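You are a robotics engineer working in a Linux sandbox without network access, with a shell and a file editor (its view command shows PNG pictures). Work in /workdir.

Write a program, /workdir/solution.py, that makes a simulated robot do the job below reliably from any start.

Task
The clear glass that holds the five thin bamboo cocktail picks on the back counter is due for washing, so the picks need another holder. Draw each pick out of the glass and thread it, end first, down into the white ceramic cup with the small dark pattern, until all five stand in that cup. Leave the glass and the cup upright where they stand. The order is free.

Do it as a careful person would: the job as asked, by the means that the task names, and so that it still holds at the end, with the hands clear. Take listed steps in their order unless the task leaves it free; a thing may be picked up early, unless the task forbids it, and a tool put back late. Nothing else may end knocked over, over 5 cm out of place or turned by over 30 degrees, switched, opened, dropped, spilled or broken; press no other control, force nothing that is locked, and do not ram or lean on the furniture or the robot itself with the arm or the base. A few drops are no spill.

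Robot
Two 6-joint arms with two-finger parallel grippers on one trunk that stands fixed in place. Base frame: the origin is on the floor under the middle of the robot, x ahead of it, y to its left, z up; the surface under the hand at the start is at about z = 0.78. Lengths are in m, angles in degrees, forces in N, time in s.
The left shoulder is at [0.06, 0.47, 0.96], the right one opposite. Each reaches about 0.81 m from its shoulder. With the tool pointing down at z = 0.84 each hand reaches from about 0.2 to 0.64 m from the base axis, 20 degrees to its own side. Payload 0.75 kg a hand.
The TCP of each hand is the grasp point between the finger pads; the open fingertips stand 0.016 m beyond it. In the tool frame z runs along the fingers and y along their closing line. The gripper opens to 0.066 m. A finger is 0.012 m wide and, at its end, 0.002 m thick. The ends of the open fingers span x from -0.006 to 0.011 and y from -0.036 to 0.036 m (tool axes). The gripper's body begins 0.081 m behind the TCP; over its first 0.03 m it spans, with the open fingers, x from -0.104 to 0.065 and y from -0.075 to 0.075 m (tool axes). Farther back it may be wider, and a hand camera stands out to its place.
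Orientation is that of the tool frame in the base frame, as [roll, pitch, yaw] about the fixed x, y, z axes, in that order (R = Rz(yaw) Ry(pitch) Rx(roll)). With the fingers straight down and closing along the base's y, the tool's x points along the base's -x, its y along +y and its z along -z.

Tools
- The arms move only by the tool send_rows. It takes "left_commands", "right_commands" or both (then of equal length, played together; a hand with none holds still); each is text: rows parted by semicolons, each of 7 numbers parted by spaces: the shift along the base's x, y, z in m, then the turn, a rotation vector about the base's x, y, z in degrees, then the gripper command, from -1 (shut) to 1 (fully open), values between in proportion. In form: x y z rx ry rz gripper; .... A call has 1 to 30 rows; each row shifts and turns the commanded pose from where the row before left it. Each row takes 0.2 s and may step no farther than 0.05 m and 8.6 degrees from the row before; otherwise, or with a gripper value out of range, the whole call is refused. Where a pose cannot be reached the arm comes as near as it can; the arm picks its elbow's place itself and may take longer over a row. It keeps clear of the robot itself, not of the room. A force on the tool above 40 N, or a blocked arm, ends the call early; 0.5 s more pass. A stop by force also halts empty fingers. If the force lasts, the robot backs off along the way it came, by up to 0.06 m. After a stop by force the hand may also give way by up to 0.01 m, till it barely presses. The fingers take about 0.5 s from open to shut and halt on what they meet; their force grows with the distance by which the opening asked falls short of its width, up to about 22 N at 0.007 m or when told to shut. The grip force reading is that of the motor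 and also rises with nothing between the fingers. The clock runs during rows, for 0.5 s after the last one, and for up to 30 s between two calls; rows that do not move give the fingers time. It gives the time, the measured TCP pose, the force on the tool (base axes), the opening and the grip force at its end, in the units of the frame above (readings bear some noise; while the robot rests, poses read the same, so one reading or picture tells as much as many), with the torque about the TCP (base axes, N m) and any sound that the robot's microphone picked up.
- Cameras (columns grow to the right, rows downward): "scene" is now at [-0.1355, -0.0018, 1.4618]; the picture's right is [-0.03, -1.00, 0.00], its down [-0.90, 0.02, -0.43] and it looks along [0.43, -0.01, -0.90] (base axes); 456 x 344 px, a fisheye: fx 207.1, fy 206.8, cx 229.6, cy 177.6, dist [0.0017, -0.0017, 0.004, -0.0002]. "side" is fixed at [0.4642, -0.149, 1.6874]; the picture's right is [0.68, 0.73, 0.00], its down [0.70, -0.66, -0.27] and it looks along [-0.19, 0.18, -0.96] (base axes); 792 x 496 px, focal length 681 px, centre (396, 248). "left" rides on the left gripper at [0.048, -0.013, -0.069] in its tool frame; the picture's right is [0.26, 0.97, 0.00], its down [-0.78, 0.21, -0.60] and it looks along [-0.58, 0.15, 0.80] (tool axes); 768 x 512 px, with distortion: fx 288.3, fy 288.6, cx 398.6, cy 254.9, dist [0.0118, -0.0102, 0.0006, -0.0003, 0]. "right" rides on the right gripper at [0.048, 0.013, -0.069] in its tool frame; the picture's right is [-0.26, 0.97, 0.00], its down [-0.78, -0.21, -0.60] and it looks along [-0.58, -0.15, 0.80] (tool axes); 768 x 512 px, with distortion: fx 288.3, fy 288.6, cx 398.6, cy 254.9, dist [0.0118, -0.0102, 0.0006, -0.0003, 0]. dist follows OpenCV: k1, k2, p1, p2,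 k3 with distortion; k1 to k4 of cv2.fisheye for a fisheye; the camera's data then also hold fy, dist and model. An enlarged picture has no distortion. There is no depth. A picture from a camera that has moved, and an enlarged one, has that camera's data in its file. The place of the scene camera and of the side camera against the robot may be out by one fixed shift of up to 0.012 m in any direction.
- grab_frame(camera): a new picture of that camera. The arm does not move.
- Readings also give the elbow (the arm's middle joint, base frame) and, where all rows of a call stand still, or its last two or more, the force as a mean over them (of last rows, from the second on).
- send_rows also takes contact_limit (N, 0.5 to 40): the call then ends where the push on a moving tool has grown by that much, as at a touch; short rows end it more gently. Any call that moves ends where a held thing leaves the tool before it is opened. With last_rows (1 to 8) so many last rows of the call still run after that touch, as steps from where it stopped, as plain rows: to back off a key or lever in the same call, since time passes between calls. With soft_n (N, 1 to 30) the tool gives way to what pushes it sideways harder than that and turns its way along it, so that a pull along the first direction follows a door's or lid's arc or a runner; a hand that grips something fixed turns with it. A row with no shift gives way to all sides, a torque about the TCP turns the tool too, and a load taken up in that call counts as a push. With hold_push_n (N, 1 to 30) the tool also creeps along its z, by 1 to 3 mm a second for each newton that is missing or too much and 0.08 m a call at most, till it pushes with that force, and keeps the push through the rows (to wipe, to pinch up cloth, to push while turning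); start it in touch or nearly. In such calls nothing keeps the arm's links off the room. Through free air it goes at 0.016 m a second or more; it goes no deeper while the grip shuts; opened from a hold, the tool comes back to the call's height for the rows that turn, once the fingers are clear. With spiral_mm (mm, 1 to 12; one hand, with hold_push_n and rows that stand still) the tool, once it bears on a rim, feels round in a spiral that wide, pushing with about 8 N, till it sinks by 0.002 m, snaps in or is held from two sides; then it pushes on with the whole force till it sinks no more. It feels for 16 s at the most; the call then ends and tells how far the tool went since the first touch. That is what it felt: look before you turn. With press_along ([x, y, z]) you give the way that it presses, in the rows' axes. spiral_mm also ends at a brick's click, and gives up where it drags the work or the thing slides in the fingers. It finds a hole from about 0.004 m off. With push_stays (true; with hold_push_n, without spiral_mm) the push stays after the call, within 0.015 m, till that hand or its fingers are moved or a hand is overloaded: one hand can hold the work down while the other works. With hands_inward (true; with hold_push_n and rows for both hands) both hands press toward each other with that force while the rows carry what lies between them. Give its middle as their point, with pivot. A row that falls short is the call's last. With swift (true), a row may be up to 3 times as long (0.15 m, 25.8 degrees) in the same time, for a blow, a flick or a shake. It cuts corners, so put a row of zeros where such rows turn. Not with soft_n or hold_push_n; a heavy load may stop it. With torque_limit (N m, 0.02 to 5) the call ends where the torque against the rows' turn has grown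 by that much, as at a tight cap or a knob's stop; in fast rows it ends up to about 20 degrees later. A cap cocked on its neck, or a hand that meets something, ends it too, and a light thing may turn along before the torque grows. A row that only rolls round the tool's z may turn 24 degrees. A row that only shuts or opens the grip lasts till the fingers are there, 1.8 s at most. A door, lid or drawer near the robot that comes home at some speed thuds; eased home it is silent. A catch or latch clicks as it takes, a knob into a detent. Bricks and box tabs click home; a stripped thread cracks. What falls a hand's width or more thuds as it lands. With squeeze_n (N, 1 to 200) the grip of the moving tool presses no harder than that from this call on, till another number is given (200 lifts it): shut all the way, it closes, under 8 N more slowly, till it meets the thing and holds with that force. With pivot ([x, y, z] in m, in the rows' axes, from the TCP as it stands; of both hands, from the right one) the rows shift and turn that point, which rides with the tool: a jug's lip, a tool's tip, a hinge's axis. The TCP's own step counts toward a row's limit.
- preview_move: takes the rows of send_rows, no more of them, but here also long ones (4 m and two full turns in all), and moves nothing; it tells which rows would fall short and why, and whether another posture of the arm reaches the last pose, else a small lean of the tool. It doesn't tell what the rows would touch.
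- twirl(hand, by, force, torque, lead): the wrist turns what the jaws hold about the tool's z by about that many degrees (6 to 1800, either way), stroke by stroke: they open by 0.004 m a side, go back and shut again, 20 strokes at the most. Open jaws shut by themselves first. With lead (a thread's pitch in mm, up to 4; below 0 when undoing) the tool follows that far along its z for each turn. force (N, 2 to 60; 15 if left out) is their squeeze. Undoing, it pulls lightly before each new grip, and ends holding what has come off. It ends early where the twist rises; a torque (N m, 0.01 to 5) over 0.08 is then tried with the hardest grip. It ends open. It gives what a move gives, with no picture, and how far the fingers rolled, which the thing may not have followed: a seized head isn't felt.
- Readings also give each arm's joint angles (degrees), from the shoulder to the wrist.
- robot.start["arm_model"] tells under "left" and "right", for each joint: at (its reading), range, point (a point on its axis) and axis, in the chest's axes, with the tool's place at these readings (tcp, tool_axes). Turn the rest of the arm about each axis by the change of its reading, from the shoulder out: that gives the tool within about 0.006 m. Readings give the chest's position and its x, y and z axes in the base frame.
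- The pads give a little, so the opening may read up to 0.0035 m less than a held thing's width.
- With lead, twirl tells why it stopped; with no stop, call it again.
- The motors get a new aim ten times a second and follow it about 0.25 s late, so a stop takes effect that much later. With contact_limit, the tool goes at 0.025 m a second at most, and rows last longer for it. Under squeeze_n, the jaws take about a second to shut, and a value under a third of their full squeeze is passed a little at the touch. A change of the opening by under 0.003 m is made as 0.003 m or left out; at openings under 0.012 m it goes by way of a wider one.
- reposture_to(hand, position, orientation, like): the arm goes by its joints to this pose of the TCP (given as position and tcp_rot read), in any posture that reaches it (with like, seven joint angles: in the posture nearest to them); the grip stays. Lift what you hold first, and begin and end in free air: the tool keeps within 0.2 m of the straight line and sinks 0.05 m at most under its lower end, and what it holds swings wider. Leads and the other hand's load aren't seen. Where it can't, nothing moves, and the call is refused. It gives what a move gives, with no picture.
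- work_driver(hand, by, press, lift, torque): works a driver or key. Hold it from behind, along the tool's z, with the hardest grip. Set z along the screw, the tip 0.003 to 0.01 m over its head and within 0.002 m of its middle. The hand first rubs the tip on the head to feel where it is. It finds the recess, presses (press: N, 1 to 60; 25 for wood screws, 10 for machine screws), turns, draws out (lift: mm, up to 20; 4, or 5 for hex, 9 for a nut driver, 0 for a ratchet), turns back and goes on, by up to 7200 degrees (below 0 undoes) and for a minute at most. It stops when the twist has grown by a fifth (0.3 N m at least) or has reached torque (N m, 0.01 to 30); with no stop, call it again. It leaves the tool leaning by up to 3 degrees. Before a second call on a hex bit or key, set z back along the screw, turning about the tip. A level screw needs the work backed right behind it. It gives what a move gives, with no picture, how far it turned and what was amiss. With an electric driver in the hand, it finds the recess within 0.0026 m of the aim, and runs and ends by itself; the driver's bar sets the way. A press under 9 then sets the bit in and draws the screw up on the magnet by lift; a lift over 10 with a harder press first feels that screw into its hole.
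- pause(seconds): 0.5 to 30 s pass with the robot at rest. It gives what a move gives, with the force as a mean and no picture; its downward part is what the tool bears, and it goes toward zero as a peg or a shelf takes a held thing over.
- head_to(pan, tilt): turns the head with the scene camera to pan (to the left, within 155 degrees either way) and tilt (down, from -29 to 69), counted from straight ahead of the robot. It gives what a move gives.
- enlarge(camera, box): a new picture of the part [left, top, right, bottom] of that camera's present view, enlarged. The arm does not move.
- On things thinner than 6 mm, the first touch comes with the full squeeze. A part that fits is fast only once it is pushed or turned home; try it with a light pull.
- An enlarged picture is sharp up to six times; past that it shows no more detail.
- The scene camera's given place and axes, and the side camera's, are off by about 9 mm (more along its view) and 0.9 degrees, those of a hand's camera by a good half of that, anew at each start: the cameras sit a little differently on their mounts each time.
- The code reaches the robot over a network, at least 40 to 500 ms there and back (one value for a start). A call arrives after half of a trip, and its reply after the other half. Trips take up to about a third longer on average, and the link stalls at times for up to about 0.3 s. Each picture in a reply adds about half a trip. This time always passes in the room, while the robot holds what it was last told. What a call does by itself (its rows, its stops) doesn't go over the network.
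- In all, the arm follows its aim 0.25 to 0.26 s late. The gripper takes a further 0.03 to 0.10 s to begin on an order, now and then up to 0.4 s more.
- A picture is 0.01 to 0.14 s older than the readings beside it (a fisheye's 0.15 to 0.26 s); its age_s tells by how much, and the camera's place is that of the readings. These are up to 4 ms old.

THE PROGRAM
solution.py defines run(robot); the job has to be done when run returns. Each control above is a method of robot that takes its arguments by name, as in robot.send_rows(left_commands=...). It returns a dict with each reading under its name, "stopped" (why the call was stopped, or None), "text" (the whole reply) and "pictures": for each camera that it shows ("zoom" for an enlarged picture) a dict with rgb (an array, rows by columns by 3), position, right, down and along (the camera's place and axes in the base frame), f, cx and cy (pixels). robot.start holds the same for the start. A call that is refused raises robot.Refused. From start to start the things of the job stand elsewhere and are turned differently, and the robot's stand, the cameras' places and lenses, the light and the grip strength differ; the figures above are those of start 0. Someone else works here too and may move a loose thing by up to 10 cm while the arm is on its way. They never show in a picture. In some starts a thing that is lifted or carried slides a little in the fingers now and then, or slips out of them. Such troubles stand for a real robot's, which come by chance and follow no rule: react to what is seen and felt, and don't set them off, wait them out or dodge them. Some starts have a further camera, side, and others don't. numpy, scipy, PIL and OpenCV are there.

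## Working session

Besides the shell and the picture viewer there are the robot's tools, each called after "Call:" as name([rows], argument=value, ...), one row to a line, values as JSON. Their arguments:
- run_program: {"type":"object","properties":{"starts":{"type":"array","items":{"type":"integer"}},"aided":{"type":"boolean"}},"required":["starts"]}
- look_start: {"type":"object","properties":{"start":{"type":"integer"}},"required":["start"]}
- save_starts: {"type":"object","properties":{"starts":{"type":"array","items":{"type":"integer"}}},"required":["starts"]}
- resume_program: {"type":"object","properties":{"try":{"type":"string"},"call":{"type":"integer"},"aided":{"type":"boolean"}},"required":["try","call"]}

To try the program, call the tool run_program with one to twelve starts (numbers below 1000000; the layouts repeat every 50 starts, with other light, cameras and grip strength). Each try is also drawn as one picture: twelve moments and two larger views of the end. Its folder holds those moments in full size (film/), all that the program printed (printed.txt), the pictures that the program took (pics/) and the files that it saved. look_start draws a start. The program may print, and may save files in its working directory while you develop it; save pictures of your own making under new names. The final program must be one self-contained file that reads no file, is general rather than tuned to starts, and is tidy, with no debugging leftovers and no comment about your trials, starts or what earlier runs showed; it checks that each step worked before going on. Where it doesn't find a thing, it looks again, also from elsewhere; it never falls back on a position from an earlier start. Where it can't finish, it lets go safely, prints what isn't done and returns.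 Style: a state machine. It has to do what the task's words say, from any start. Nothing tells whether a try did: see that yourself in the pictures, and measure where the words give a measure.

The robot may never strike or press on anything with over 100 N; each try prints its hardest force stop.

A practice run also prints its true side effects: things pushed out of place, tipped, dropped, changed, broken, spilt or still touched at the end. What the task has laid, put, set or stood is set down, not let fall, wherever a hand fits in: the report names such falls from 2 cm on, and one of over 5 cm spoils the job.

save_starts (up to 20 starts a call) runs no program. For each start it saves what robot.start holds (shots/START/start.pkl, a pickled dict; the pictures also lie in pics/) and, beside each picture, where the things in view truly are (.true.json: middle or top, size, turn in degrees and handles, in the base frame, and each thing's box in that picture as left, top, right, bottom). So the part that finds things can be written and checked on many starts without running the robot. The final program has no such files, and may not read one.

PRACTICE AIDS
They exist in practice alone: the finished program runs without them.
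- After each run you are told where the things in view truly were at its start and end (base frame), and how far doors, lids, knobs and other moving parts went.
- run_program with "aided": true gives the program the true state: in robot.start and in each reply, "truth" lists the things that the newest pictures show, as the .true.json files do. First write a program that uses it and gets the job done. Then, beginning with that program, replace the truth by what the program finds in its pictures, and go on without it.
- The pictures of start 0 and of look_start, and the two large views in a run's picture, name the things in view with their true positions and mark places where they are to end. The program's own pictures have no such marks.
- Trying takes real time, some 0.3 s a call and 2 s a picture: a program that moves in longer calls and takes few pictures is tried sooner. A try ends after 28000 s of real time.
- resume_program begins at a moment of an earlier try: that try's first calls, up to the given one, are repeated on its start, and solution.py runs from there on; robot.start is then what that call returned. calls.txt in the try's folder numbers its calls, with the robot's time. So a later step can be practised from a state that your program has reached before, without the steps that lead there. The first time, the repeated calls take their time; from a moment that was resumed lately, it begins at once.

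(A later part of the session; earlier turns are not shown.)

```bash
cd /workdir; cat > summ.py <<'E'
import pickle,json,glob,sys,numpy as np
def things(i):
    out={}
    for f in sorted(glob.glob(f'shots/{i}/pics/*.true.json')):
        for t in json.load(open(f))['things']:
            out[(t['name'],tuple(t['centre']))]=t
    return list(out.values())
if __name__=='__main__':
  for i in sorted(int(d.split('/')[1]) for d in glob.glob('shots/*')):
    s=pickle.load(open(f'shots/{i}/start.pkl','rb'))
    T=things(i)
    print(i,list(s['pictures']),s['left_position'],s['right_position'],s['head pan, tilt'],s['chest position'])
    for t in T:
        if t['name'] in('patterned cup','water glass'): print('   ',t['name'],t['centre'],t['size'],t['foot_top_z'])
    print('    picks',[(t['centre'][:2],t['yaw'],t['tilt']) for t in T if t['name']=='bamboo pick'], set((tuple(t['size']),tuple(t['foot_top_z'])) for t in T if t['name']=='bamboo pick'))
    print('    other',[(t['name'],t['centre'][:2],t['foot_top_z'][1]) for t in T if t['name'] not in('patterned cup','water glass','bamboo pick')])
E
python3 summ.py
```

```text
0 ['scene', 'right', 'left', 'side'] [0.2882, 0.037, 1.0693] [0.3423, -0.2399, 1.0718] [-1.4, 64.8] [0.0, 0.0001, 0.9601]
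    patterned cup [0.447, -0.005, 0.832] [0.082, 0.082, 0.105] [0.78, 0.885]
    water glass [0.46, -0.113, 0.833] [0.074, 0.07, 0.105] [0.78, 0.885]
    picks [([0.449, -0.09], 116.0, 7), ([0.471, -0.09], 65.0, 7), ([0.485, -0.107], 13.0, 7), ([0.48, -0.129], -38.0, 7), ([0.46, -0.139], -90.0, 8)] {((0.007, 0.003, 0.14), (0.788, 0.928))}
    other [('garnish jar', [0.46, -0.318], 0.905), ('garnish jar', [0.47, -0.445], 0.895), ('syrup squeeze bottle', [0.6, -0.382], 1.015), ('garnish jar', [0.48, -0.524], 0.89), ('chopping board', [0.47, 0.32], 0.792)]
1 ['scene', 'right', 'left', 'side'] [0.271, 0.1046, 1.1093] [0.2967, -0.1939, 1.135] [20.3, 67.4] [-0.0, -0.0, 0.96]
    patterned cup [0.406, 0.036, 0.832] [0.082, 0.082, 0.105] [0.78, 0.885]
    water glass [0.46, -0.063, 0.833] [0.074, 0.07, 0.105] [0.78, 0.885]
    picks [([0.449, -0.04], 116.0, 7), ([0.471, -0.04], 65.0, 7), ([0.485, -0.057], 13.0, 7), ([0.48, -0.079], -38.0, 7), ([0.46, -0.089], -90.0, 8)] {((0.007, 0.003, 0.14), (0.788, 0.928))}
    other [('garnish jar', [0.46, -0.268], 0.905), ('garnish jar', [0.47, -0.395], 0.895), ('syrup squeeze bottle', [0.6, -0.332], 1.015)]
2 ['scene', 'right', 'left', 'side'] [0.3093, 0.1737, 1.0716] [0.2645, -0.1191, 1.0713] [-9.7, 60.0] [0.0, -0.0001, 0.9601]
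    patterned cup [0.352, 0.103, 0.832] [0.082, 0.082, 0.105] [0.78, 0.885]
    water glass [0.36, -0.013, 0.833] [0.074, 0.07, 0.105] [0.78, 0.885]
    picks [([0.349, 0.01], 116.0, 7), ([0.371, 0.01], 65.0, 7), ([0.385, -0.007], 13.0, 7), ([0.38, -0.029], -38.0, 7), ([0.36, -0.039], -90.0, 8)] {((0.007, 0.003, 0.14), (0.788, 0.928))}
    other [('garnish jar', [0.36, -0.218], 0.905), ('garnish jar', [0.37, -0.345], 0.895), ('syrup squeeze bottle', [0.5, -0.282], 1.015), ('chopping board', [0.37, 0.42], 0.792), ('rocks glass', [0.59, 0.305], 0.868), ('garnish jar', [0.38, -0.424], 0.89), ('rolled towel', [0.36, 0.5], 0.835), ('rocks glass', [0.59, 0.395], 0.868)]
3 ['scene', 'right', 'left', 'side'] [0.2676, 0.1106, 1.1218] [0.2625, -0.1229, 1.0715] [-16.6, 57.9] [-0.0001, 0.0001, 0.9602]
    patterned cup [0.277, 0.109, 0.832] [0.082, 0.082, 0.105] [0.78, 0.885]
    water glass [0.36, -0.013, 0.833] [0.074, 0.07, 0.105] [0.78, 0.885]
    picks [([0.349, 0.01], 116.0, 7), ([0.371, 0.01], 65.0, 7), ([0.385, -0.007], 13.0, 7), ([0.38, -0.029], -38.0, 7), ([0.36, -0.039], -90.0, 8)] {((0.007, 0.003, 0.14), (0.788, 0.928))}
    other [('garnish jar', [0.36, -0.218], 0.905), ('garnish jar', [0.37, -0.345], 0.895), ('syrup squeeze bottle', [0.5, -0.282], 1.015), ('garnish jar', [0.38, -0.424], 0.89)]
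4 ['scene', 'right', 'left', 'side'] [0.3095, 0.1736, 1.0717] [0.271, -0.1042, 1.0716] [6.1, 53.3] [0.0, 0.0001, 0.9601]
    patterned cup [0.446, 0.092, 0.832] [0.082, 0.082, 0.105] [0.78, 0.885]
    water glass [0.41, -0.013, 0.833] [0.074, 0.07, 0.105] [0.78, 0.885]
    picks [([0.399, 0.01], 116.0, 7), ([0.421, 0.01], 65.0, 7), ([0.435, -0.007], 13.0, 7), ([0.43, -0.029], -38.0, 7), ([0.41, -0.039], -90.0, 8)] {((0.007, 0.003, 0.14), (0.788, 0.928))}
    other [('garnish jar', [0.41, -0.218], 0.905), ('garnish jar', [0.42, -0.345], 0.895), ('syrup squeeze bottle', [0.55, -0.282], 1.015), ('chopping board', [0.42, 0.42], 0.792), ('rocks glass', [0.64, 0.305], 0.868), ('rolled towel', [0.41, 0.5], 0.835), ('garnish jar', [0.43, -0.424], 0.89)]
5 ['scene', 'right', 'left', 'side'] [0.2832, 0.0638, 1.0985] [0.3135, -0.1639, 1.0719] [-21.2, 30.7] [0.0001, 0.0, 0.9601]
    patterned cup [0.392, 0.046, 0.832] [0.082, 0.082, 0.105] [0.78, 0.885]
    water glass [0.36, -0.063, 0.833] [0.074, 0.07, 0.105] [0.78, 0.885]
    picks [([0.349, -0.04], 116.0, 7), ([0.371, -0.04], 65.0, 7), ([0.385, -0.057], 13.0, 7), ([0.38, -0.079], -38.0, 7), ([0.36, -0.089], -90.0, 8)] {((0.007, 0.003, 0.14), (0.788, 0.928))}
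    other [('garnish jar', [0.36, -0.268], 0.905), ('syrup squeeze bottle', [0.5, -0.332], 1.015), ('garnish jar', [0.37, -0.395], 0.895), ('garnish jar', [0.38, -0.474], 0.89), ('herb liqueur bottle', [0.7, -0.161], 0.995), ('garnish jar', [0.56, -0.474], 0.98), ('rocks glass', [0.59, 0.255], 0.868)]
6 ['scene', 'right', 'left', 'side'] [0.2684, 0.1104, 1.0713] [0.27, -0.1053, 1.071] [12.4, 68.8] [-0.0002, -0.0001, 0.96]
    patterned cup [0.441, 0.097, 0.832] [0.082, 0.082, 0.105] [0.78, 0.885]
    water glass [0.41, -0.013, 0.833] [0.074, 0.07, 0.105] [0.78, 0.885]
    picks [([0.399, 0.01], 116.0, 7), ([0.421, 0.01], 65.0, 7), ([0.435, -0.007], 13.0, 7), ([0.43, -0.029], -38.0, 7), ([0.41, -0.039], -90.0, 8)] {((0.007, 0.003, 0.14), (0.788, 0.928))}
    other [('garnish jar', [0.41, -0.218], 0.905), ('garnish jar', [0.42, -0.345], 0.895), ('syrup squeeze bottle', [0.55, -0.282], 1.015), ('garnish jar', [0.43, -0.424], 0.89), ('chopping board', [0.42, 0.42], 0.792)]
7 ['scene', 'right', 'left', 'side'] [0.2878, 0.0334, 1.0699] [0.3585, -0.2594, 1.0718] [-32.3, 68.4] [-0.0, -0.0, 0.9601]
    patterned cup [0.482, -0.001, 0.832] [0.082, 0.082, 0.105] [0.78, 0.885]
    water glass [0.46, -0.113, 0.833] [0.074, 0.07, 0.105] [0.78, 0.885]
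    picks [([0.449, -0.09], 116.0, 7), ([0.471, -0.09], 65.0, 7), ([0.485, -0.107], 13.0, 7), ([0.48, -0.129], -38.0, 7), ([0.46, -0.139], -90.0, 8)] {((0.007, 0.003, 0.14), (0.788, 0.928))}
    other [('garnish jar', [0.46, -0.318], 0.905), ('garnish jar', [0.47, -0.445], 0.895), ('syrup squeeze bottle', [0.6, -0.382], 1.015), ('garnish jar', [0.48, -0.524], 0.89), ('chopping board', [0.47, 0.32], 0.792), ('garnish jar', [0.66, -0.524], 0.98), ('garnish jar', [0.472, -0.616], 0.88)]
8 ['scene', 'right', 'left', 'side'] [0.2892, 0.0221, 1.0689] [0.3399, -0.2441, 1.1027] [-34.1, 40.8] [0.0, -0.0001, 0.9601]
    patterned cup [0.331, -0.013, 0.832] [0.082, 0.082, 0.105] [0.78, 0.885]
    water glass [0.41, -0.113, 0.833] [0.074, 0.07, 0.105] [0.78, 0.885]
    picks [([0.399, -0.09], 116.0, 7), ([0.421, -0.09], 65.0, 7), ([0.435, -0.107], 13.0, 7), ([0.43, -0.129], -38.0, 7), ([0.41, -0.139], -90.0, 8)] {((0.007, 0.003, 0.14), (0.788, 0.928))}
    other [('garnish jar', [0.41, -0.318], 0.905), ('garnish jar', [0.42, -0.445], 0.895), ('syrup squeeze bottle', [0.55, -0.382], 1.015), ('garnish jar', [0.43, -0.524], 0.89), ('chopping board', [0.42, 0.32], 0.792), ('garnish jar', [0.61, -0.524], 0.98)]
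9 ['scene', 'right', 'left', 'side'] [0.2753, 0.0916, 1.0927] [0.278, -0.0831, 1.0707] [-12.5, 31.3] [-0.0001, -0.0001, 0.9599]
    patterned cup [0.389, 0.097, 0.832] [0.082, 0.082, 0.105] [0.78, 0.885]
    water glass [0.41, -0.013, 0.833] [0.074, 0.07, 0.105] [0.78, 0.885]
    picks [([0.399, 0.01], 116.0, 7), ([0.421, 0.01], 65.0, 7), ([0.435, -0.007], 13.0, 7), ([0.43, -0.029], -38.0, 7), ([0.41, -0.039], -90.0, 8)] {((0.007, 0.003, 0.14), (0.788, 0.928))}
    other [('garnish jar', [0.41, -0.218], 0.905), ('garnish jar', [0.42, -0.345], 0.895), ('syrup squeeze bottle', [0.55, -0.282], 1.015), ('garnish jar', [0.43, -0.424], 0.89)]
10 ['scene', 'right', 'left', 'side'] [0.2611, 0.1278, 1.12] [0.2672, -0.1119, 1.0708] [9.6, 41.2] [0.0002, 0.0001, 0.96]
    patterned cup [0.312, 0.038, 0.832] [0.082, 0.082, 0.105] [0.78, 0.885]
    water glass [0.41, -0.013, 0.833] [0.074, 0.07, 0.105] [0.78, 0.885]
    picks [([0.399, 0.01], 116.0, 7), ([0.421, 0.01], 65.0, 7), ([0.435, -0.007], 13.0, 7), ([0.43, -0.029], -38.0, 7), ([0.41, -0.039], -90.0, 8)] {((0.007, 0.003, 0.14), (0.788, 0.928))}
    other [('garnish jar', [0.41, -0.218], 0.905), ('garnish jar', [0.42, -0.345], 0.895), ('syrup squeeze bottle', [0.55, -0.282], 1.015), ('garnish jar', [0.43, -0.424], 0.89)]
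11 ['scene', 'right', 'left', 'side'] [0.2715, 0.1031, 1.0709] [0.309, -0.1734, 1.0712] [0.0, 61.7] [0.0, 0.0001, 0.9601]
    patterned cup [0.375, 0.045, 0.832] [0.082, 0.082, 0.105] [0.78, 0.885]
    water glass [0.36, -0.063, 0.833] [0.074, 0.07, 0.105] [0.78, 0.885]
    picks [([0.349, -0.04], 116.0, 7), ([0.371, -0.04], 65.0, 7), ([0.385, -0.057], 13.0, 7), ([0.38, -0.079], -38.0, 7), ([0.36, -0.089], -90.0, 8)] {((0.007, 0.003, 0.14), (0.788, 0.928))}
    other [('garnish jar', [0.36, -0.268], 0.905), ('syrup squeeze bottle', [0.5, -0.332], 1.015), ('garnish jar', [0.37, -0.395], 0.895), ('garnish jar', [0.38, -0.474], 0.89), ('chopping board', [0.37, 0.37], 0.792), ('rocks glass', [0.59, 0.255], 0.868), ('garnish jar', [0.56, -0.474], 0.98), ('herb liqueur bottle', [0.7, -0.161], 0.995), ('rolled towel', [0.36, 0.45], 0.835)]
12 ['scene', 'right', 'left', 'side'] [0.2886, 0.0308, 1.0698] [0.3587, -0.3121, 1.0723] [-4.5, 59.3] [-0.0, -0.0001, 0.9601]
    patterned cup [0.456, -0.008, 0.832] [0.082, 0.082, 0.105] [0.78, 0.885]
    water glass [0.41, -0.113, 0.833] [0.074, 0.07, 0.105] [0.78, 0.885]
    picks [([0.399, -0.09], 116.0, 7), ([0.421, -0.09], 65.0, 7), ([0.435, -0.107], 13.0, 7), ([0.43, -0.129], -38.0, 7), ([0.41, -0.139], -90.0, 8)] {((0.007, 0.003, 0.14), (0.788, 0.928))}
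    other [('garnish jar', [0.41, -0.318], 0.905), ('garnish jar', [0.42, -0.445], 0.895), ('syrup squeeze bottle', [0.55, -0.382], 1.015), ('garnish jar', [0.43, -0.524], 0.89), ('garnish jar', [0.61, -0.524], 0.98), ('garnish jar', [0.422, -0.616], 0.88), ('chopping board', [0.42, 0.32], 0.792)]
13 ['scene', 'right', 'left', 'side'] [0.2749, 0.0939, 1.071] [0.3168, -0.158, 1.0712] [-17.6, 40.1] [0.0, 0.0002, 0.96]
    patterned cup [0.385, 0.04, 0.832] [0.082, 0.082, 0.105] [0.78, 0.885]
    water glass [0.41, -0.063, 0.833] [0.074, 0.07, 0.105] [0.78, 0.885]
    picks [([0.399, -0.04], 116.0, 7), ([0.421, -0.04], 65.0, 7), ([0.435, -0.057], 13.0, 7), ([0.43, -0.079], -38.0, 7), ([0.41, -0.089], -90.0, 8)] {((0.007, 0.003, 0.14), (0.788, 0.928))}
    other [('garnish jar', [0.41, -0.268], 0.905), ('garnish jar', [0.42, -0.395], 0.895), ('syrup squeeze bottle', [0.55, -0.332], 1.015), ('garnish jar', [0.43, -0.474], 0.89), ('chopping board', [0.42, 0.37], 0.792)]
14 ['scene', 'right', 'left', 'side'] [0.2839, 0.0595, 1.0703] [0.3037, -0.1825, 1.1118] [-23.6, 52.5] [0.0001, 0.0001, 0.96]
    patterned cup [0.353, 0.01, 0.832] [0.082, 0.082, 0.105] [0.78, 0.885]
    water glass [0.41, -0.113, 0.833] [0.074, 0.07, 0.105] [0.78, 0.885]
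    picks [([0.399, -0.09], 116.0, 7), ([0.421, -0.09], 65.0, 7), ([0.435, -0.107], 13.0, 7), ([0.43, -0.129], -38.0, 7), ([0.41, -0.139], -90.0, 8)] {((0.007, 0.003, 0.14), (0.788, 0.928))}
    other [('garnish jar', [0.41, -0.318], 0.905), ('garnish jar', [0.42, -0.445], 0.895), ('syrup squeeze bottle', [0.55, -0.382], 1.015), ('chopping board', [0.42, 0.32], 0.792), ('rocks glass', [0.64, 0.205], 0.868), ('rolled towel', [0.41, 0.4], 0.835)]
15 ['scene', 'right', 'left', 'side'] [0.3971, 0.4704, 1.1105] [0.3826, -0.3348, 1.1141] [10.6, 68.8] [-0.0001, -0.0001, 0.96]
    patterned cup [0.266, -0.089, 0.832] [0.082, 0.082, 0.105] [0.78, 0.885]
    picks [([0.349, -0.09], 116.0, 7), ([0.371, -0.09], 65.0, 7), ([0.385, -0.107], 13.0, 7), ([0.38, -0.129], -38.0, 7), ([0.36, -0.139], -90.0, 8)] {((0.007, 0.003, 0.14), (0.788, 0.928))}
    other [('garnish jar', [0.36, -0.318], 0.905), ('syrup squeeze bottle', [0.5, -0.382], 1.015), ('garnish jar', [0.37, -0.445], 0.895), ('rolled towel', [0.36, 0.4], 0.835), ('rocks glass', [0.59, 0.475], 0.868), ('garnish jar', [0.38, -0.524], 0.89), ('jigger', [0.53, 0.58], 0.881), ('rocks glass', [0.59, 0.385], 0.868), ('garnish jar', [0.56, -0.524], 0.98), ('chopping board', [0.37, 0.32], 0.792)]
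16 ['scene', 'right', 'left', 'side'] [0.2694, 0.1078, 1.1052] [0.2708, -0.1046, 1.0953] [21.7, 51.5] [-0.0001, -0.0001, 0.9601]
    patterned cup [0.397, 0.096, 0.832] [0.082, 0.082, 0.105] [0.78, 0.885]
    water glass [0.46, -0.013, 0.833] [0.074, 0.07, 0.105] [0.78, 0.885]
    picks [([0.449, 0.01], 116.0, 7), ([0.471, 0.01], 65.0, 7), ([0.485, -0.007], 13.0, 7), ([0.48, -0.029], -38.0, 7), ([0.46, -0.039], -90.0, 8)] {((0.007, 0.003, 0.14), (0.788, 0.928))}
    other [('garnish jar', [0.46, -0.218], 0.905), ('garnish jar', [0.47, -0.345], 0.895), ('syrup squeeze bottle', [0.6, -0.282], 1.015)]
17 ['scene', 'right', 'left', 'side'] [0.2716, 0.103, 1.0705] [0.2651, -0.118, 1.0713] [10.4, 45.6] [-0.0001, -0.0001, 0.9599]
    patterned cup [0.501, 0.039, 0.832] [0.082, 0.082, 0.105] [0.78, 0.885]
    water glass [0.41, -0.063, 0.833] [0.074, 0.07, 0.105] [0.78, 0.885]
    picks [([0.399, -0.04], 116.0, 7), ([0.421, -0.04], 65.0, 7), ([0.435, -0.057], 13.0, 7), ([0.43, -0.079], -38.0, 7), ([0.41, -0.089], -90.0, 8)] {((0.007, 0.003, 0.14), (0.788, 0.928))}
    other [('garnish jar', [0.41, -0.268], 0.905), ('garnish jar', [0.42, -0.395], 0.895), ('syrup squeeze bottle', [0.55, -0.332], 1.015), ('chopping board', [0.42, 0.37], 0.792)]
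18 ['scene', 'right', 'left', 'side'] [0.2881, 0.0366, 1.0895] [0.3579, -0.2166, 1.0718] [-2.3, 42.2] [-0.0001, 0.0, 0.9601]
    patterned cup [0.329, -0.006, 0.832] [0.082, 0.082, 0.105] [0.78, 0.885]
    water glass [0.41, -0.113, 0.833] [0.074, 0.07, 0.105] [0.78, 0.885]
    picks [([0.399, -0.09], 116.0, 7), ([0.421, -0.09], 65.0, 7), ([0.435, -0.107], 13.0, 7), ([0.43, -0.129], -38.0, 7), ([0.41, -0.139], -90.0, 8)] {((0.007, 0.003, 0.14), (0.788, 0.928))}
    other [('garnish jar', [0.41, -0.318], 0.905), ('syrup squeeze bottle', [0.55, -0.382], 1.015), ('garnish jar', [0.42, -0.445], 0.895), ('garnish jar', [0.43, -0.524], 0.89), ('chopping board', [0.42, 0.32], 0.792), ('garnish jar', [0.61, -0.524], 0.98), ('herb liqueur bottle', [0.75, -0.211], 0.995)]
19 ['scene', 'right', 'left', 'side'] [0.287, 0.0432, 1.0701] [0.3557, -0.2207, 1.0717] [-31.8, 61.6] [-0.0001, 0.0, 0.96]
    patterned cup [0.503, -0.007, 0.832] [0.082, 0.082, 0.105] [0.78, 0.885]
    water glass [0.46, -0.113, 0.833] [0.074, 0.07, 0.105] [0.78, 0.885]
    picks [([0.449, -0.09], 116.0, 7), ([0.471, -0.09], 65.0, 7), ([0.485, -0.107], 13.0, 7), ([0.48, -0.129], -38.0, 7), ([0.46, -0.139], -90.0, 8)] {((0.007, 0.003, 0.14), (0.788, 0.928))}
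    other [('garnish jar', [0.46, -0.318], 0.905), ('garnish jar', [0.47, -0.445], 0.895), ('syrup squeeze bottle', [0.6, -0.382], 1.015), ('garnish jar', [0.48, -0.524], 0.89), ('chopping board', [0.47, 0.32], 0.792)]
20 ['scene', 'right', 'left', 'side'] [0.2743, 0.0933, 1.0704] [0.3517, -0.2262, 1.0722] [28.4, 64.5] [-0.0002, 0.0001, 0.96]
    patterned cup [0.394, 0.03, 0.832] [0.082, 0.082, 0.105] [0.78, 0.885]
    water glass [0.41, -0.063, 0.833] [0.074, 0.07, 0.105] [0.78, 0.885]
    picks [([0.399, -0.04], 116.0, 7), ([0.421, -0.04], 65.0, 7), ([0.435, -0.057], 13.0, 7), ([0.43, -0.079], -38.0, 7), ([0.41, -0.089], -90.0, 8)] {((0.007, 0.003, 0.14), (0.788, 0.928))}
    other [('garnish jar', [0.41, -0.268], 0.905), ('garnish jar', [0.42, -0.395], 0.895), ('syrup squeeze bottle', [0.55, -0.332], 1.015), ('garnish jar', [0.43, -0.474], 0.89), ('garnish jar', [0.61, -0.474], 0.98), ('garnish jar', [0.422, -0.566], 0.88), ('chopping board', [0.42, 0.37], 0.792)]
21 ['scene', 'right', 'left', 'side'] [0.2876, 0.0395, 1.0702] [0.3081, -0.1749, 1.0718] [24.4, 32.9] [-0.0001, 0.0001, 0.9599]
    patterned cup [0.523, -0.011, 0.832] [0.082, 0.082, 0.105] [0.78, 0.885]
    water glass [0.46, -0.113, 0.833] [0.074, 0.07, 0.105] [0.78, 0.885]
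    picks [([0.449, -0.09], 116.0, 7), ([0.471, -0.09], 65.0, 7), ([0.485, -0.107], 13.0, 7), ([0.48, -0.129], -38.0, 7), ([0.46, -0.139], -90.0, 8)] {((0.007, 0.003, 0.14), (0.788, 0.928))}
    other [('garnish jar', [0.46, -0.318], 0.905), ('garnish jar', [0.47, -0.445], 0.895), ('syrup squeeze bottle', [0.6, -0.382], 1.015), ('chopping board', [0.47, 0.32], 0.792)]
22 ['scene', 'right', 'left', 'side'] [0.2793, 0.079, 1.0702] [0.265, -0.1184, 1.0714] [-5.6, 43.7] [0.0, -0.0001, 0.96]
    patterned cup [0.415, 0.055, 0.832] [0.082, 0.082, 0.105] [0.78, 0.885]
    water glass [0.36, -0.063, 0.833] [0.074, 0.07, 0.105] [0.78, 0.885]
    picks [([0.349, -0.04], 116.0, 7), ([0.371, -0.04], 65.0, 7), ([0.385, -0.057], 13.0, 7), ([0.38, -0.079], -38.0, 7), ([0.36, -0.089], -90.0, 8)] {((0.007, 0.003, 0.14), (0.788, 0.928))}
    other [('garnish jar', [0.36, -0.268], 0.905), ('syrup squeeze bottle', [0.5, -0.332], 1.015), ('garnish jar', [0.37, -0.395], 0.895), ('chopping board', [0.37, 0.37], 0.792), ('rocks glass', [0.59, 0.255], 0.868), ('garnish jar', [0.38, -0.474], 0.89)]
23 ['scene', 'right', 'left', 'side'] [0.3187, 0.1549, 1.071] [0.3162, -0.1597, 1.0711] [-22.8, 28.5] [0.0, 0.0001, 0.9601]
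    patterned cup [0.5, 0.088, 0.832] [0.082, 0.082, 0.105] [0.78, 0.885]
    water glass [0.46, -0.013, 0.833] [0.074, 0.07, 0.105] [0.78, 0.885]
    picks [([0.449, 0.01], 116.0, 7), ([0.471, 0.01], 65.0, 7), ([0.485, -0.007], 13.0, 7), ([0.48, -0.029], -38.0, 7), ([0.46, -0.039], -90.0, 8)] {((0.007, 0.003, 0.14), (0.788, 0.928))}
    other [('garnish jar', [0.46, -0.218], 0.905), ('garnish jar', [0.47, -0.345], 0.895), ('syrup squeeze bottle', [0.6, -0.282], 1.015), ('garnish jar', [0.48, -0.424], 0.89), ('chopping board', [0.47, 0.42], 0.792)]
24 ['scene', 'right', 'left', 'side'] [0.2752, 0.0921, 1.1059] [0.2728, -0.0982, 1.0707] [18.8, 38.4] [0.0001, 0.0001, 0.96]
    patterned cup [0.264, 0.064, 0.832] [0.082, 0.082, 0.105] [0.78, 0.885]
    water glass [0.36, -0.013, 0.833] [0.074, 0.07, 0.105] [0.78, 0.885]
    picks [([0.349, 0.01], 116.0, 7), ([0.371, 0.01], 65.0, 7), ([0.385, -0.007], 13.0, 7), ([0.38, -0.029], -38.0, 7), ([0.36, -0.039], -90.0, 8)] {((0.007, 0.003, 0.14), (0.788, 0.928))}
    other [('garnish jar', [0.36, -0.218], 0.905), ('garnish jar', [0.37, -0.345], 0.895), ('syrup squeeze bottle', [0.5, -0.282], 1.015), ('garnish jar', [0.38, -0.424], 0.89)]
25 ['scene', 'right', 'left', 'side'] [0.2596, 0.1305, 1.1082] [0.261, -0.1254, 1.0716] [32.4, 41.7] [0.0, -0.0001, 0.9598]
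    patterned cup [0.491, 0.098, 0.832] [0.082, 0.082, 0.105] [0.78, 0.885]
    water glass [0.46, -0.013, 0.833] [0.074, 0.07, 0.105] [0.78, 0.885]
    picks [([0.449, 0.01], 116.0, 7), ([0.471, 0.01], 65.0, 7), ([0.485, -0.007], 13.0, 7), ([0.48, -0.029], -38.0, 7), ([0.46, -0.039], -90.0, 8)] {((0.007, 0.003, 0.14), (0.788, 0.928))}
    other [('garnish jar', [0.46, -0.218], 0.905), ('garnish jar', [0.47, -0.345], 0.895), ('syrup squeeze bottle', [0.6, -0.282], 1.015), ('garnish jar', [0.48, -0.424], 0.89)]
26 ['scene', 'right', 'left', 'side'] [0.2891, 0.0287, 1.0689] [0.2949, -0.1963, 1.1218] [27.7, 60.0] [-0.0, 0.0001, 0.9601]
    patterned cup [0.412, -0.013, 0.832] [0.082, 0.082, 0.105] [0.78, 0.885]
    water glass [0.46, -0.113, 0.833] [0.074, 0.07, 0.105] [0.78, 0.885]
    picks [([0.449, -0.09], 116.0, 7), ([0.471, -0.09], 65.0, 7), ([0.485, -0.107], 13.0, 7), ([0.48, -0.129], -38.0, 7), ([0.46, -0.139], -90.0, 8)] {((0.007, 0.003, 0.14), (0.788, 0.928))}
    other [('garnish jar', [0.46, -0.318], 0.905), ('garnish jar', [0.47, -0.445], 0.895), ('syrup squeeze bottle', [0.6, -0.382], 1.015), ('chopping board', [0.47, 0.32], 0.792)]
27 ['scene', 'right', 'left', 'side'] [0.2868, 0.0466, 1.0696] [0.3239, -0.2649, 1.0727] [14.3, 59.8] [-0.0, 0.0, 0.96]
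    patterned cup [0.406, 0.012, 0.832] [0.082, 0.082, 0.105] [0.78, 0.885]
    water glass [0.41, -0.113, 0.833] [0.074, 0.07, 0.105] [0.78, 0.885]
    picks [([0.399, -0.09], 116.0, 7), ([0.421, -0.09], 65.0, 7), ([0.435, -0.107], 13.0, 7), ([0.43, -0.129], -38.0, 7), ([0.41, -0.139], -90.0, 8)] {((0.007, 0.003, 0.14), (0.788, 0.928))}
    other [('garnish jar', [0.41, -0.318], 0.905), ('garnish jar', [0.42, -0.445], 0.895), ('syrup squeeze bottle', [0.55, -0.382], 1.015), ('garnish jar', [0.43, -0.524], 0.89), ('chopping board', [0.42, 0.32], 0.792), ('garnish jar', [0.61, -0.524], 0.98), ('garnish jar', [0.422, -0.616], 0.88)]
28 ['scene', 'right', 'left', 'side'] [0.2728, 0.0995, 1.071] [0.3166, -0.1588, 1.0942] [32.0, 61.7] [0.0001, -0.0001, 0.96]
    patterned cup [0.497, 0.052, 0.832] [0.082, 0.082, 0.105] [0.78, 0.885]
    water glass [0.46, -0.063, 0.833] [0.074, 0.07, 0.105] [0.78, 0.885]
    picks [([0.449, -0.04], 116.0, 7), ([0.471, -0.04], 65.0, 7), ([0.485, -0.057], 13.0, 7), ([0.48, -0.079], -38.0, 7), ([0.46, -0.089], -90.0, 8)] {((0.007, 0.003, 0.14), (0.788, 0.928))}
    other [('garnish jar', [0.46, -0.268], 0.905), ('garnish jar', [0.47, -0.395], 0.895), ('syrup squeeze bottle', [0.6, -0.332], 1.015), ('chopping board', [0.47, 0.37], 0.792), ('garnish jar', [0.48, -0.474], 0.89)]
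29 ['scene', 'right', 'left', 'side'] [0.2753, 0.0915, 1.0707] [0.3788, -0.2586, 1.0717] [22.9, 33.2] [-0.0002, 0.0, 0.9599]
    patterned cup [0.404, 0.032, 0.832] [0.082, 0.082, 0.105] [0.78, 0.885]
    water glass [0.41, -0.063, 0.833] [0.074, 0.07, 0.105] [0.78, 0.885]
    picks [([0.399, -0.04], 116.0, 7), ([0.421, -0.04], 65.0, 7), ([0.435, -0.057], 13.0, 7), ([0.43, -0.079], -38.0, 7), ([0.41, -0.089], -90.0, 8)] {((0.007, 0.003, 0.14), (0.788, 0.928))}
    other [('garnish jar', [0.41, -0.268], 0.905), ('syrup squeeze bottle', [0.55, -0.332], 1.015), ('garnish jar', [0.42, -0.395], 0.895), ('garnish jar', [0.43, -0.474], 0.89), ('garnish jar', [0.61, -0.474], 0.98), ('garnish jar', [0.422, -0.566], 0.88), ('chopping board', [0.42, 0.37], 0.792), ('herb liqueur bottle', [0.75, -0.161], 0.995), ('gin bottle', [0.77, -0.276], 1.035)]
```

```bash
cd /workdir; cat > mont.py <<'E'
import cv2,sys,numpy as np,json,glob
def mont(ims,cols):
    h=max(i.shape[0] for i in ims); w=max(i.shape[1] for i in ims)
    rows=(len(ims)+cols-1)//cols
    M=np.zeros((rows*h,cols*w,3),np.uint8)
    for k,i in enumerate(ims):
        M[k//cols*h:k//cols*h+i.shape[0],k%cols*w:k%cols*w+i.shape[1]]=i
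    return M
if __name__=='__main__':
    out=sys.argv[1]; cols=int(sys.argv[2]); sc=float(sys.argv[3])
    ims=[]
    for f in sys.argv[4:]:
        i=cv2.imread(f); i=cv2.resize(i,None,fx=sc,fy=sc,interpolation=cv2.INTER_AREA if sc<1 else cv2.INTER_CUBIC)
        cv2.putText(i,f[-28:],(3,12),0,0.4,(0,255,0),1); ims.append(i)
    cv2.imwrite(out,mont(ims,cols))
E
mkdir -p v; python3 mont.py v/a.png 4 0.5 shots/{1,2,3,5,8,10,15,17,21,24,25,29}/pics/000_side.png;  python3 mont.py v/b.png 3 1 shots/{1,2,3,5,8,10,15,17,21}/pics/000_scene.png; for i in 0 1 2 3 15; do cat shots/$i/pics/000_side.json; echo; done
```

```text
{"position": [0.4642, -0.149, 1.6874], "right": [0.6821, 0.7313, 0.0], "down": [0.7049, -0.6575, -0.2663], "along": [-0.1947, 0.1816, -0.9639], "f": 681.4, "cx": 396.0, "cy": 248.0, "age_s": 0.104}
{"position": [0.4967, -0.1525, 1.6621], "right": [0.6426, 0.7662, 0.0], "down": [0.7147, -0.5995, -0.3602], "along": [-0.276, 0.2315, -0.9329], "f": 652.8, "cx": 396.0, "cy": 248.0, "age_s": 0.07}
{"position": [0.2013, -0.1064, 1.667], "right": [0.9728, -0.2317, 0.0], "down": [-0.223, -0.9364, -0.271], "along": [0.0628, 0.2636, -0.9626], "f": 681.4, "cx": 396.0, "cy": 248.0, "age_s": 0.045}
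{"position": [0.0193, -0.0101, 1.6709], "right": [0.3097, -0.9508, 0.0], "down": [-0.9024, -0.294, -0.315], "along": [0.2995, 0.0976, -0.9491], "f": 681.4, "cx": 396.0, "cy": 248.0, "age_s": 0.109}
{"position": [0.1613, -0.006, 1.897], "right": [0.4804, -0.877, 0.0], "down": [-0.8723, -0.4778, -0.1035], "along": [0.0907, 0.0497, -0.9946], "f": 481.0, "cx": 396.0, "cy": 248.0, "age_s": 0.067}
```

View /workdir/v/a.png

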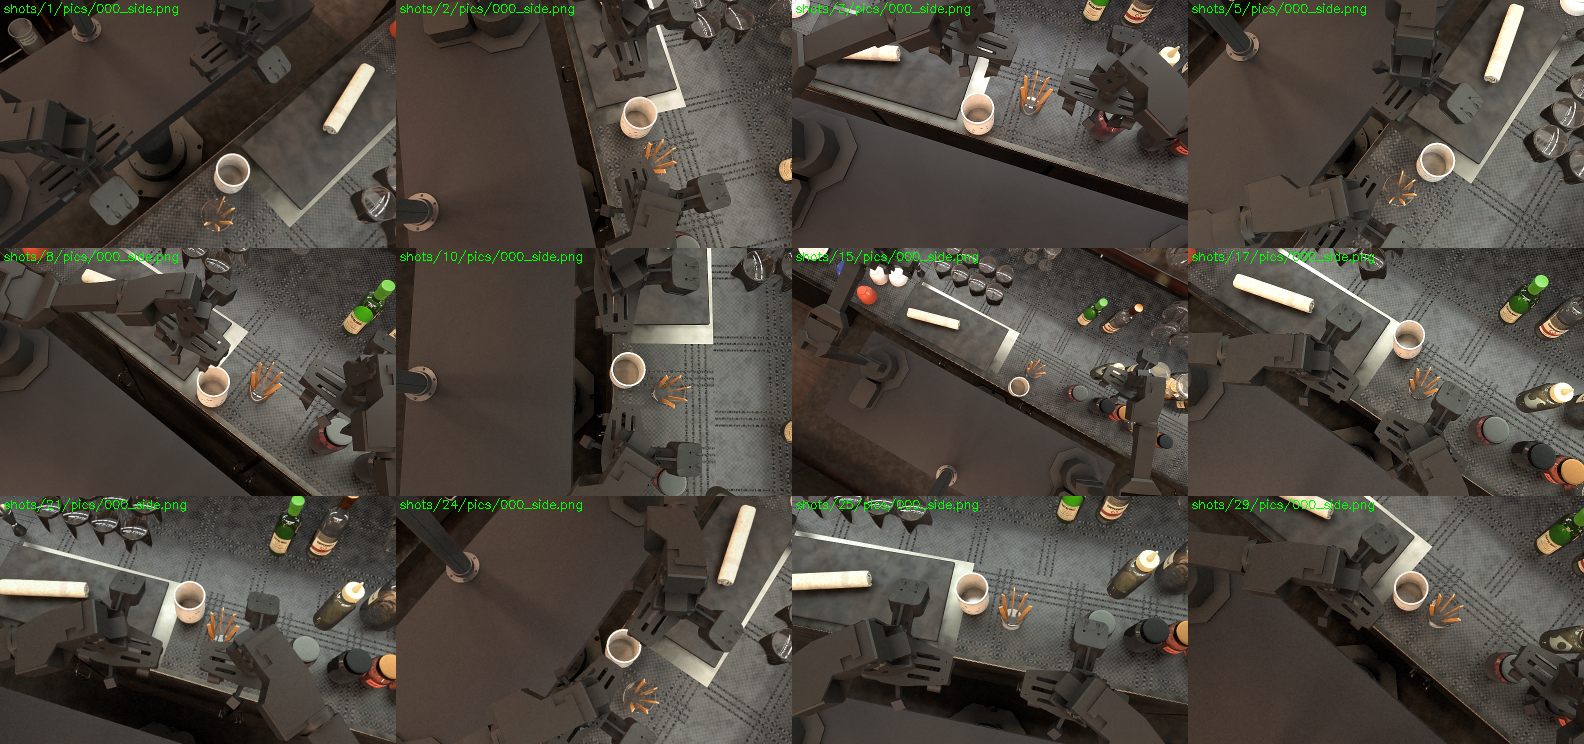

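View /workdir/v/b.png

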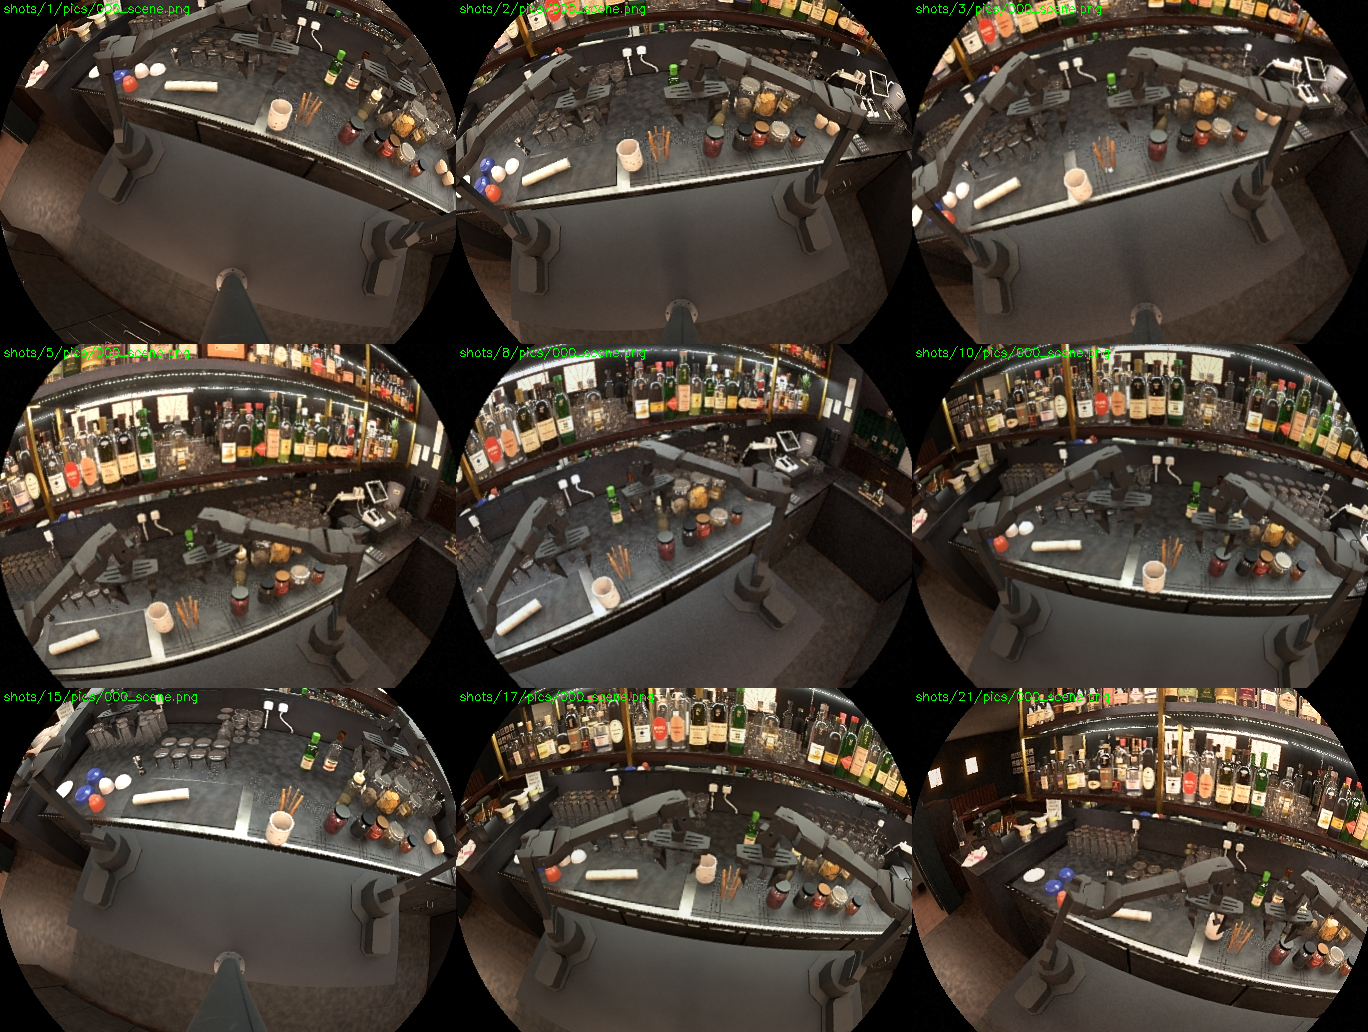

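```bash
cd /workdir; cat > explib.py <<'E'
import numpy as np, cv2, pickle
from scipy.spatial.transform import Rotation as Rot
def R_of(rpy): return Rot.from_euler('xyz',rpy,degrees=True).as_matrix()
def tool_R(psi,th):
    p,t=np.radians([psi,th])
    z=np.array([np.sin(t)*np.cos(p),np.sin(t)*np.sin(p),-np.cos(t)])
    y=np.array([-np.sin(p),np.cos(p),0.])
    return np.column_stack([np.cross(y,z),y,z])
LOG=[]
class Arm:
    def __init__(s,robot,hand):
        s.r=robot;s.h=hand;s.read(robot.start);s.cp=s.p.copy();s.cR=s.R.copy();s.g=1.0
    def read(s,o):
        s.o=o;s.p=np.array(o[s.h+'_position']);s.R=R_of(o[s.h+'_tcp_rot'])
    def move(s,p=None,R=None,g=None,step=0.04,hold=0,**kw):
        p=s.cp if p is None else np.array(p,float);R=s.cR if R is None else R
        if g is not None:s.g=g
        d=p-s.cp;rv=Rot.from_matrix(R@s.cR.T).as_rotvec(degrees=True)
        n=max(1,int(np.ceil(max(np.linalg.norm(d)/step,np.linalg.norm(rv)/8))))
        rows=[' '.join('%.5f'%v for v in [*(d/n),*(rv/n),s.g])]*n+['0 0 0 0 0 0 %.3f'%s.g]*hold
        o=s.r.send_rows(**{s.h+'_commands':'; '.join(rows)},**kw)
        s.cp=p.copy();s.cR=R.copy();s.read(o)
        print(s.h,'t',o['time'],'cmd',p.round(4),'err mm',((s.p-p)*1000).round(1),'rot',Rot.from_matrix(s.R@R.T).as_rotvec(degrees=True).round(1),'F',o[s.h+'_wrist_force'],'w',o[s.h+'_width'],o[s.h+'_finger_force'],o['stopped'],list(o.get('pictures',{})))
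        return o
def keep(tag,o):
    LOG.append((tag,o))
def dump():
    pickle.dump(LOG,open('log.pkl','wb'))
E
cat > exp1.py <<'E'
def run(robot):
    T=robot.start['truth']; print(T)
    T=T['things'] if isinstance(T,dict) else T
    glass=[t for t in T if t['name']=='water glass'][0]['centre']
    cup=[t for t in T if t['name']=='patterned cup'][0]['centre']
    o=robot.head_to(pan=0,tilt=48); print(o['text']); print(list(o), list(o.get('pictures',{}))); keep('head',o)
    L=Arm(robot,'left');A=Arm(robot,'right')
    o=L.move([0.3,0.38,1.1]); print(o['text'])
    o=robot.grab_frame(camera='scene'); keep('scene',o); print(o['text']); print(list(o))
    o=robot.enlarge(camera='scene',box=[180,130,300,220]); keep('zoom',o); print(o['text']); print({k:(v if k!='rgb' else v.shape) for k,v in o['pictures']['zoom'].items()})
    g=np.array(glass)
    psi=np.degrees(np.arctan2(g[1]+0.47,g[0]-0.06)); u=np.array([np.cos(np.radians(psi)),np.sin(np.radians(psi)),0])
    for back,z,th,gr in [(0.10,1.0,15,1),(0.10,1.0,35,1),(0.09,0.96,35,1),(0.07,0.95,35,-0.3),(0.07,0.95,35,-1)]:
        p=g-u*back;p[2]=z
        A.move(p,tool_R(psi,th),gr,hold=2)
        o=robot.grab_frame(camera='right');keep('r',o)
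    A.move(g=0,hold=2)
    o=robot.enlarge(camera='right',box=[230,100,530,300]);keep('z',o);print({k:(v if k!='rgb' else v.shape) for k,v in o['pictures']['zoom'].items()})
    o=robot.enlarge(camera='scene',box=[180,110,300,200]); keep('zoom',o)
    o=robot.grab_frame(camera='side');keep('side',o)
    dump()
E
cat explib.py exp1.py > solution.py
```

```text
(no output)
```

Call:
run_program(starts=[0], aided=true)

```text
start 0: the program ran to its end; ended at 18 s after 18 calls; force stops 0; side effects: none; picture: runs/003_start0/film.png
truly, at the start (base frame, m): bamboo pick middle [0.449, -0.09, 0.858], turned 116.0 degrees; patterned cup middle [0.447, -0.005, 0.832], turned 76.0 degrees; bamboo pick middle [0.471, -0.09, 0.858], turned 65.0 degrees; bamboo pick middle [0.485, -0.107, 0.858], turned 13.0 degrees; bamboo pick middle [0.48, -0.129, 0.858], turned -38.0 degrees; bamboo pick middle [0.46, -0.139, 0.858], turned -90.0 degrees; garnish jar middle [0.46, -0.318, 0.842], turned 60.0 degrees; water glass middle [0.46, -0.113, 0.833], turned -90.0 degrees; garnish jar middle [0.47, -0.445, 0.837], turned 80.0 degrees; syrup squeeze bottle middle [0.6, -0.382, 0.897], turned -90.0 degrees; garnish jar middle [0.48, -0.524, 0.835], turned -90.0 degrees; chopping board middle [0.47, 0.32, 0.786], turned -89.0 degrees
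truly, at the end (base frame, m): bamboo pick middle [0.449, -0.09, 0.858], turned 116.0 degrees; patterned cup middle [0.447, -0.005, 0.832], turned 76.0 degrees; bamboo pick middle [0.471, -0.09, 0.858], turned 65.0 degrees; bamboo pick middle [0.485, -0.107, 0.858], turned 13.0 degrees; bamboo pick middle [0.48, -0.129, 0.858], turned -38.0 degrees; bamboo pick middle [0.46, -0.139, 0.858], turned -90.0 degrees; water glass middle [0.46, -0.113, 0.833], turned -90.0 degrees; garnish jar middle [0.46, -0.318, 0.842], turned 60.0 degrees; syrup squeeze bottle middle [0.6, -0.382, 0.897], turned -90.0 degrees; garnish jar middle [0.47, -0.445, 0.837], turned 80.0 degrees; rolled towel middle [0.46, 0.4, 0.814], turned -76.0 degrees; chopping board middle [0.47, 0.32, 0.786], turned -89.0 degrees; garnish jar middle [0.48, -0.524, 0.835], turned -90.0 degrees; herb liqueur bottle middle [0.8, -0.211, 0.888], turned -103.0 degrees; garnish jar middle [0.66, -0.524, 0.88], turned 160.0 degrees
_position', 'right_tcp_rot', 'right_wrist_force', 'right_torque', 'right_width', 'right_finger_force', 'right_joint angles', 'right_elbow', 'chest position', 'chest axes', 'head pan, tilt', 'truth', 'pictures'] []
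left t 3.9 cmd [0.3  0.38 1.1 ] err mm [ 2.2 -1.7  4.1] rot [-0.8  0.1  0. ] F [10.6, -4.5, 6.6] w 0.0659 0.0 None []
time: 3.9
left_position: [0.3022, 0.3783, 1.1041]
left_tcp_rot: [-180.0, -0.5, -180.0]
left_wrist_force: [10.6, -4.5, 6.6]
left_torque: [-0.1, -0.41, 0.01]
left_width: 0.0659
left_finger_force: 0.0
left_joint angles: [20.6, -18.1, 0.0, 100.4, 0.2, 98.2, 20.5]
left_elbow: [0.0259, 0.4831, 1.2639]
right_position: [0.3423, -0.24, 1.0716]
right_tcp_rot: [-179.6, -0.4, -179.8]
right_wrist_force: [1.1, -0.7, 0.5]
right_torque: [0.0, 0.17, 0.02]
right_width: 0.0659
right_finger_force: 0.1
right_joint angles: [39.2, 1.3, 0.0, 86.2, 0.0, 93.1, 39.0]
right_elbow: [0.1121, -0.4279, 1.2591]
left joints allow a turn about the tool's z of: [190.0, -150.0]
chest position: [0.0, 0.0001, 0.9601]
chest axes: [[1.0, 0.0, 0.0], [0.0, 1.0, 0.0], [0.0, 0.0, 1.0]]
head pan, tilt: [-0.1, 48.0]
taken
['stopped', 'text', 'taken', 'truth', 'pictures']
3.62 times; it has an f, cx and cy of its own
{'position': array([-1.1160e-01, -1.0000e-04,  1.4864e+00]), 'right': array([-0.0014, -1.    ,  0.    ]), 'down': array([-0.7428,  0.001 , -0.6695]), 'along': array([ 0.6695, -0.0009, -0.7428]), 'f': 748.7, 'cx': 186.1, 'cy': 238.1, 'age_s': 0.191, 'rgb': (456, 456, 3)}
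right t 7.1 cmd [ 0.3854 -0.1796  1.    ] err mm [ 0.1 -0.9  5.7] rot [ 0.7 -0.1 -0.2] F [2.1, 1.1, 8.1] w 0.0659 0.1 None []
right t 9.2 cmd [ 0.3854 -0.1796  1.    ] err mm [-0.2 -0.  -8.1] rot [-0.6  1.4  0.3] F [11.2, 10.7, 2.1] w 0.0659 0.1 None []
right t 11.1 cmd [ 0.3929 -0.1729  0.96  ] err mm [-0.4 -0.2  6.9] rot [ 0.6 -0.2  0.4] F [1.9, 1.1, 8.2] w 0.0659 0.1 None []
right t 12.8 cmd [ 0.4078 -0.1596  0.95  ] err mm [-5.5 -3.8 -0.3] rot [0.2 0.9 0.6] F [-11.9, -8.8, -0.4] w 0.023 0.0 None []
right t 14.7 cmd [ 0.4078 -0.1596  0.95  ] err mm [-4.6 -2.8  0.7] rot [0.4 0.8 0.6] F [-8.1, -5.6, 1.3] w 0.0 17.2 None []
right t 16.6 cmd [ 0.4078 -0.1596  0.95  ] err mm [-3.1 -4.1  0.8] rot [0.3 0.5 0.2] F [-5.8, -6.7, 2.3] w 0.0331 0.1 None []
{'position': array([ 0.3364, -0.2081,  0.9815]), 'right': array([-0.4869,  0.8595,  0.1559]), 'down': array([0.3648, 0.0379, 0.9303]), 'along': array([ 0.7936,  0.5098, -0.332 ]), 'f': 739.8, 'cx': 431.2, 'cy': 396.3, 'age_s': 0.119, 'rgb': (512, 768, 3)}
```

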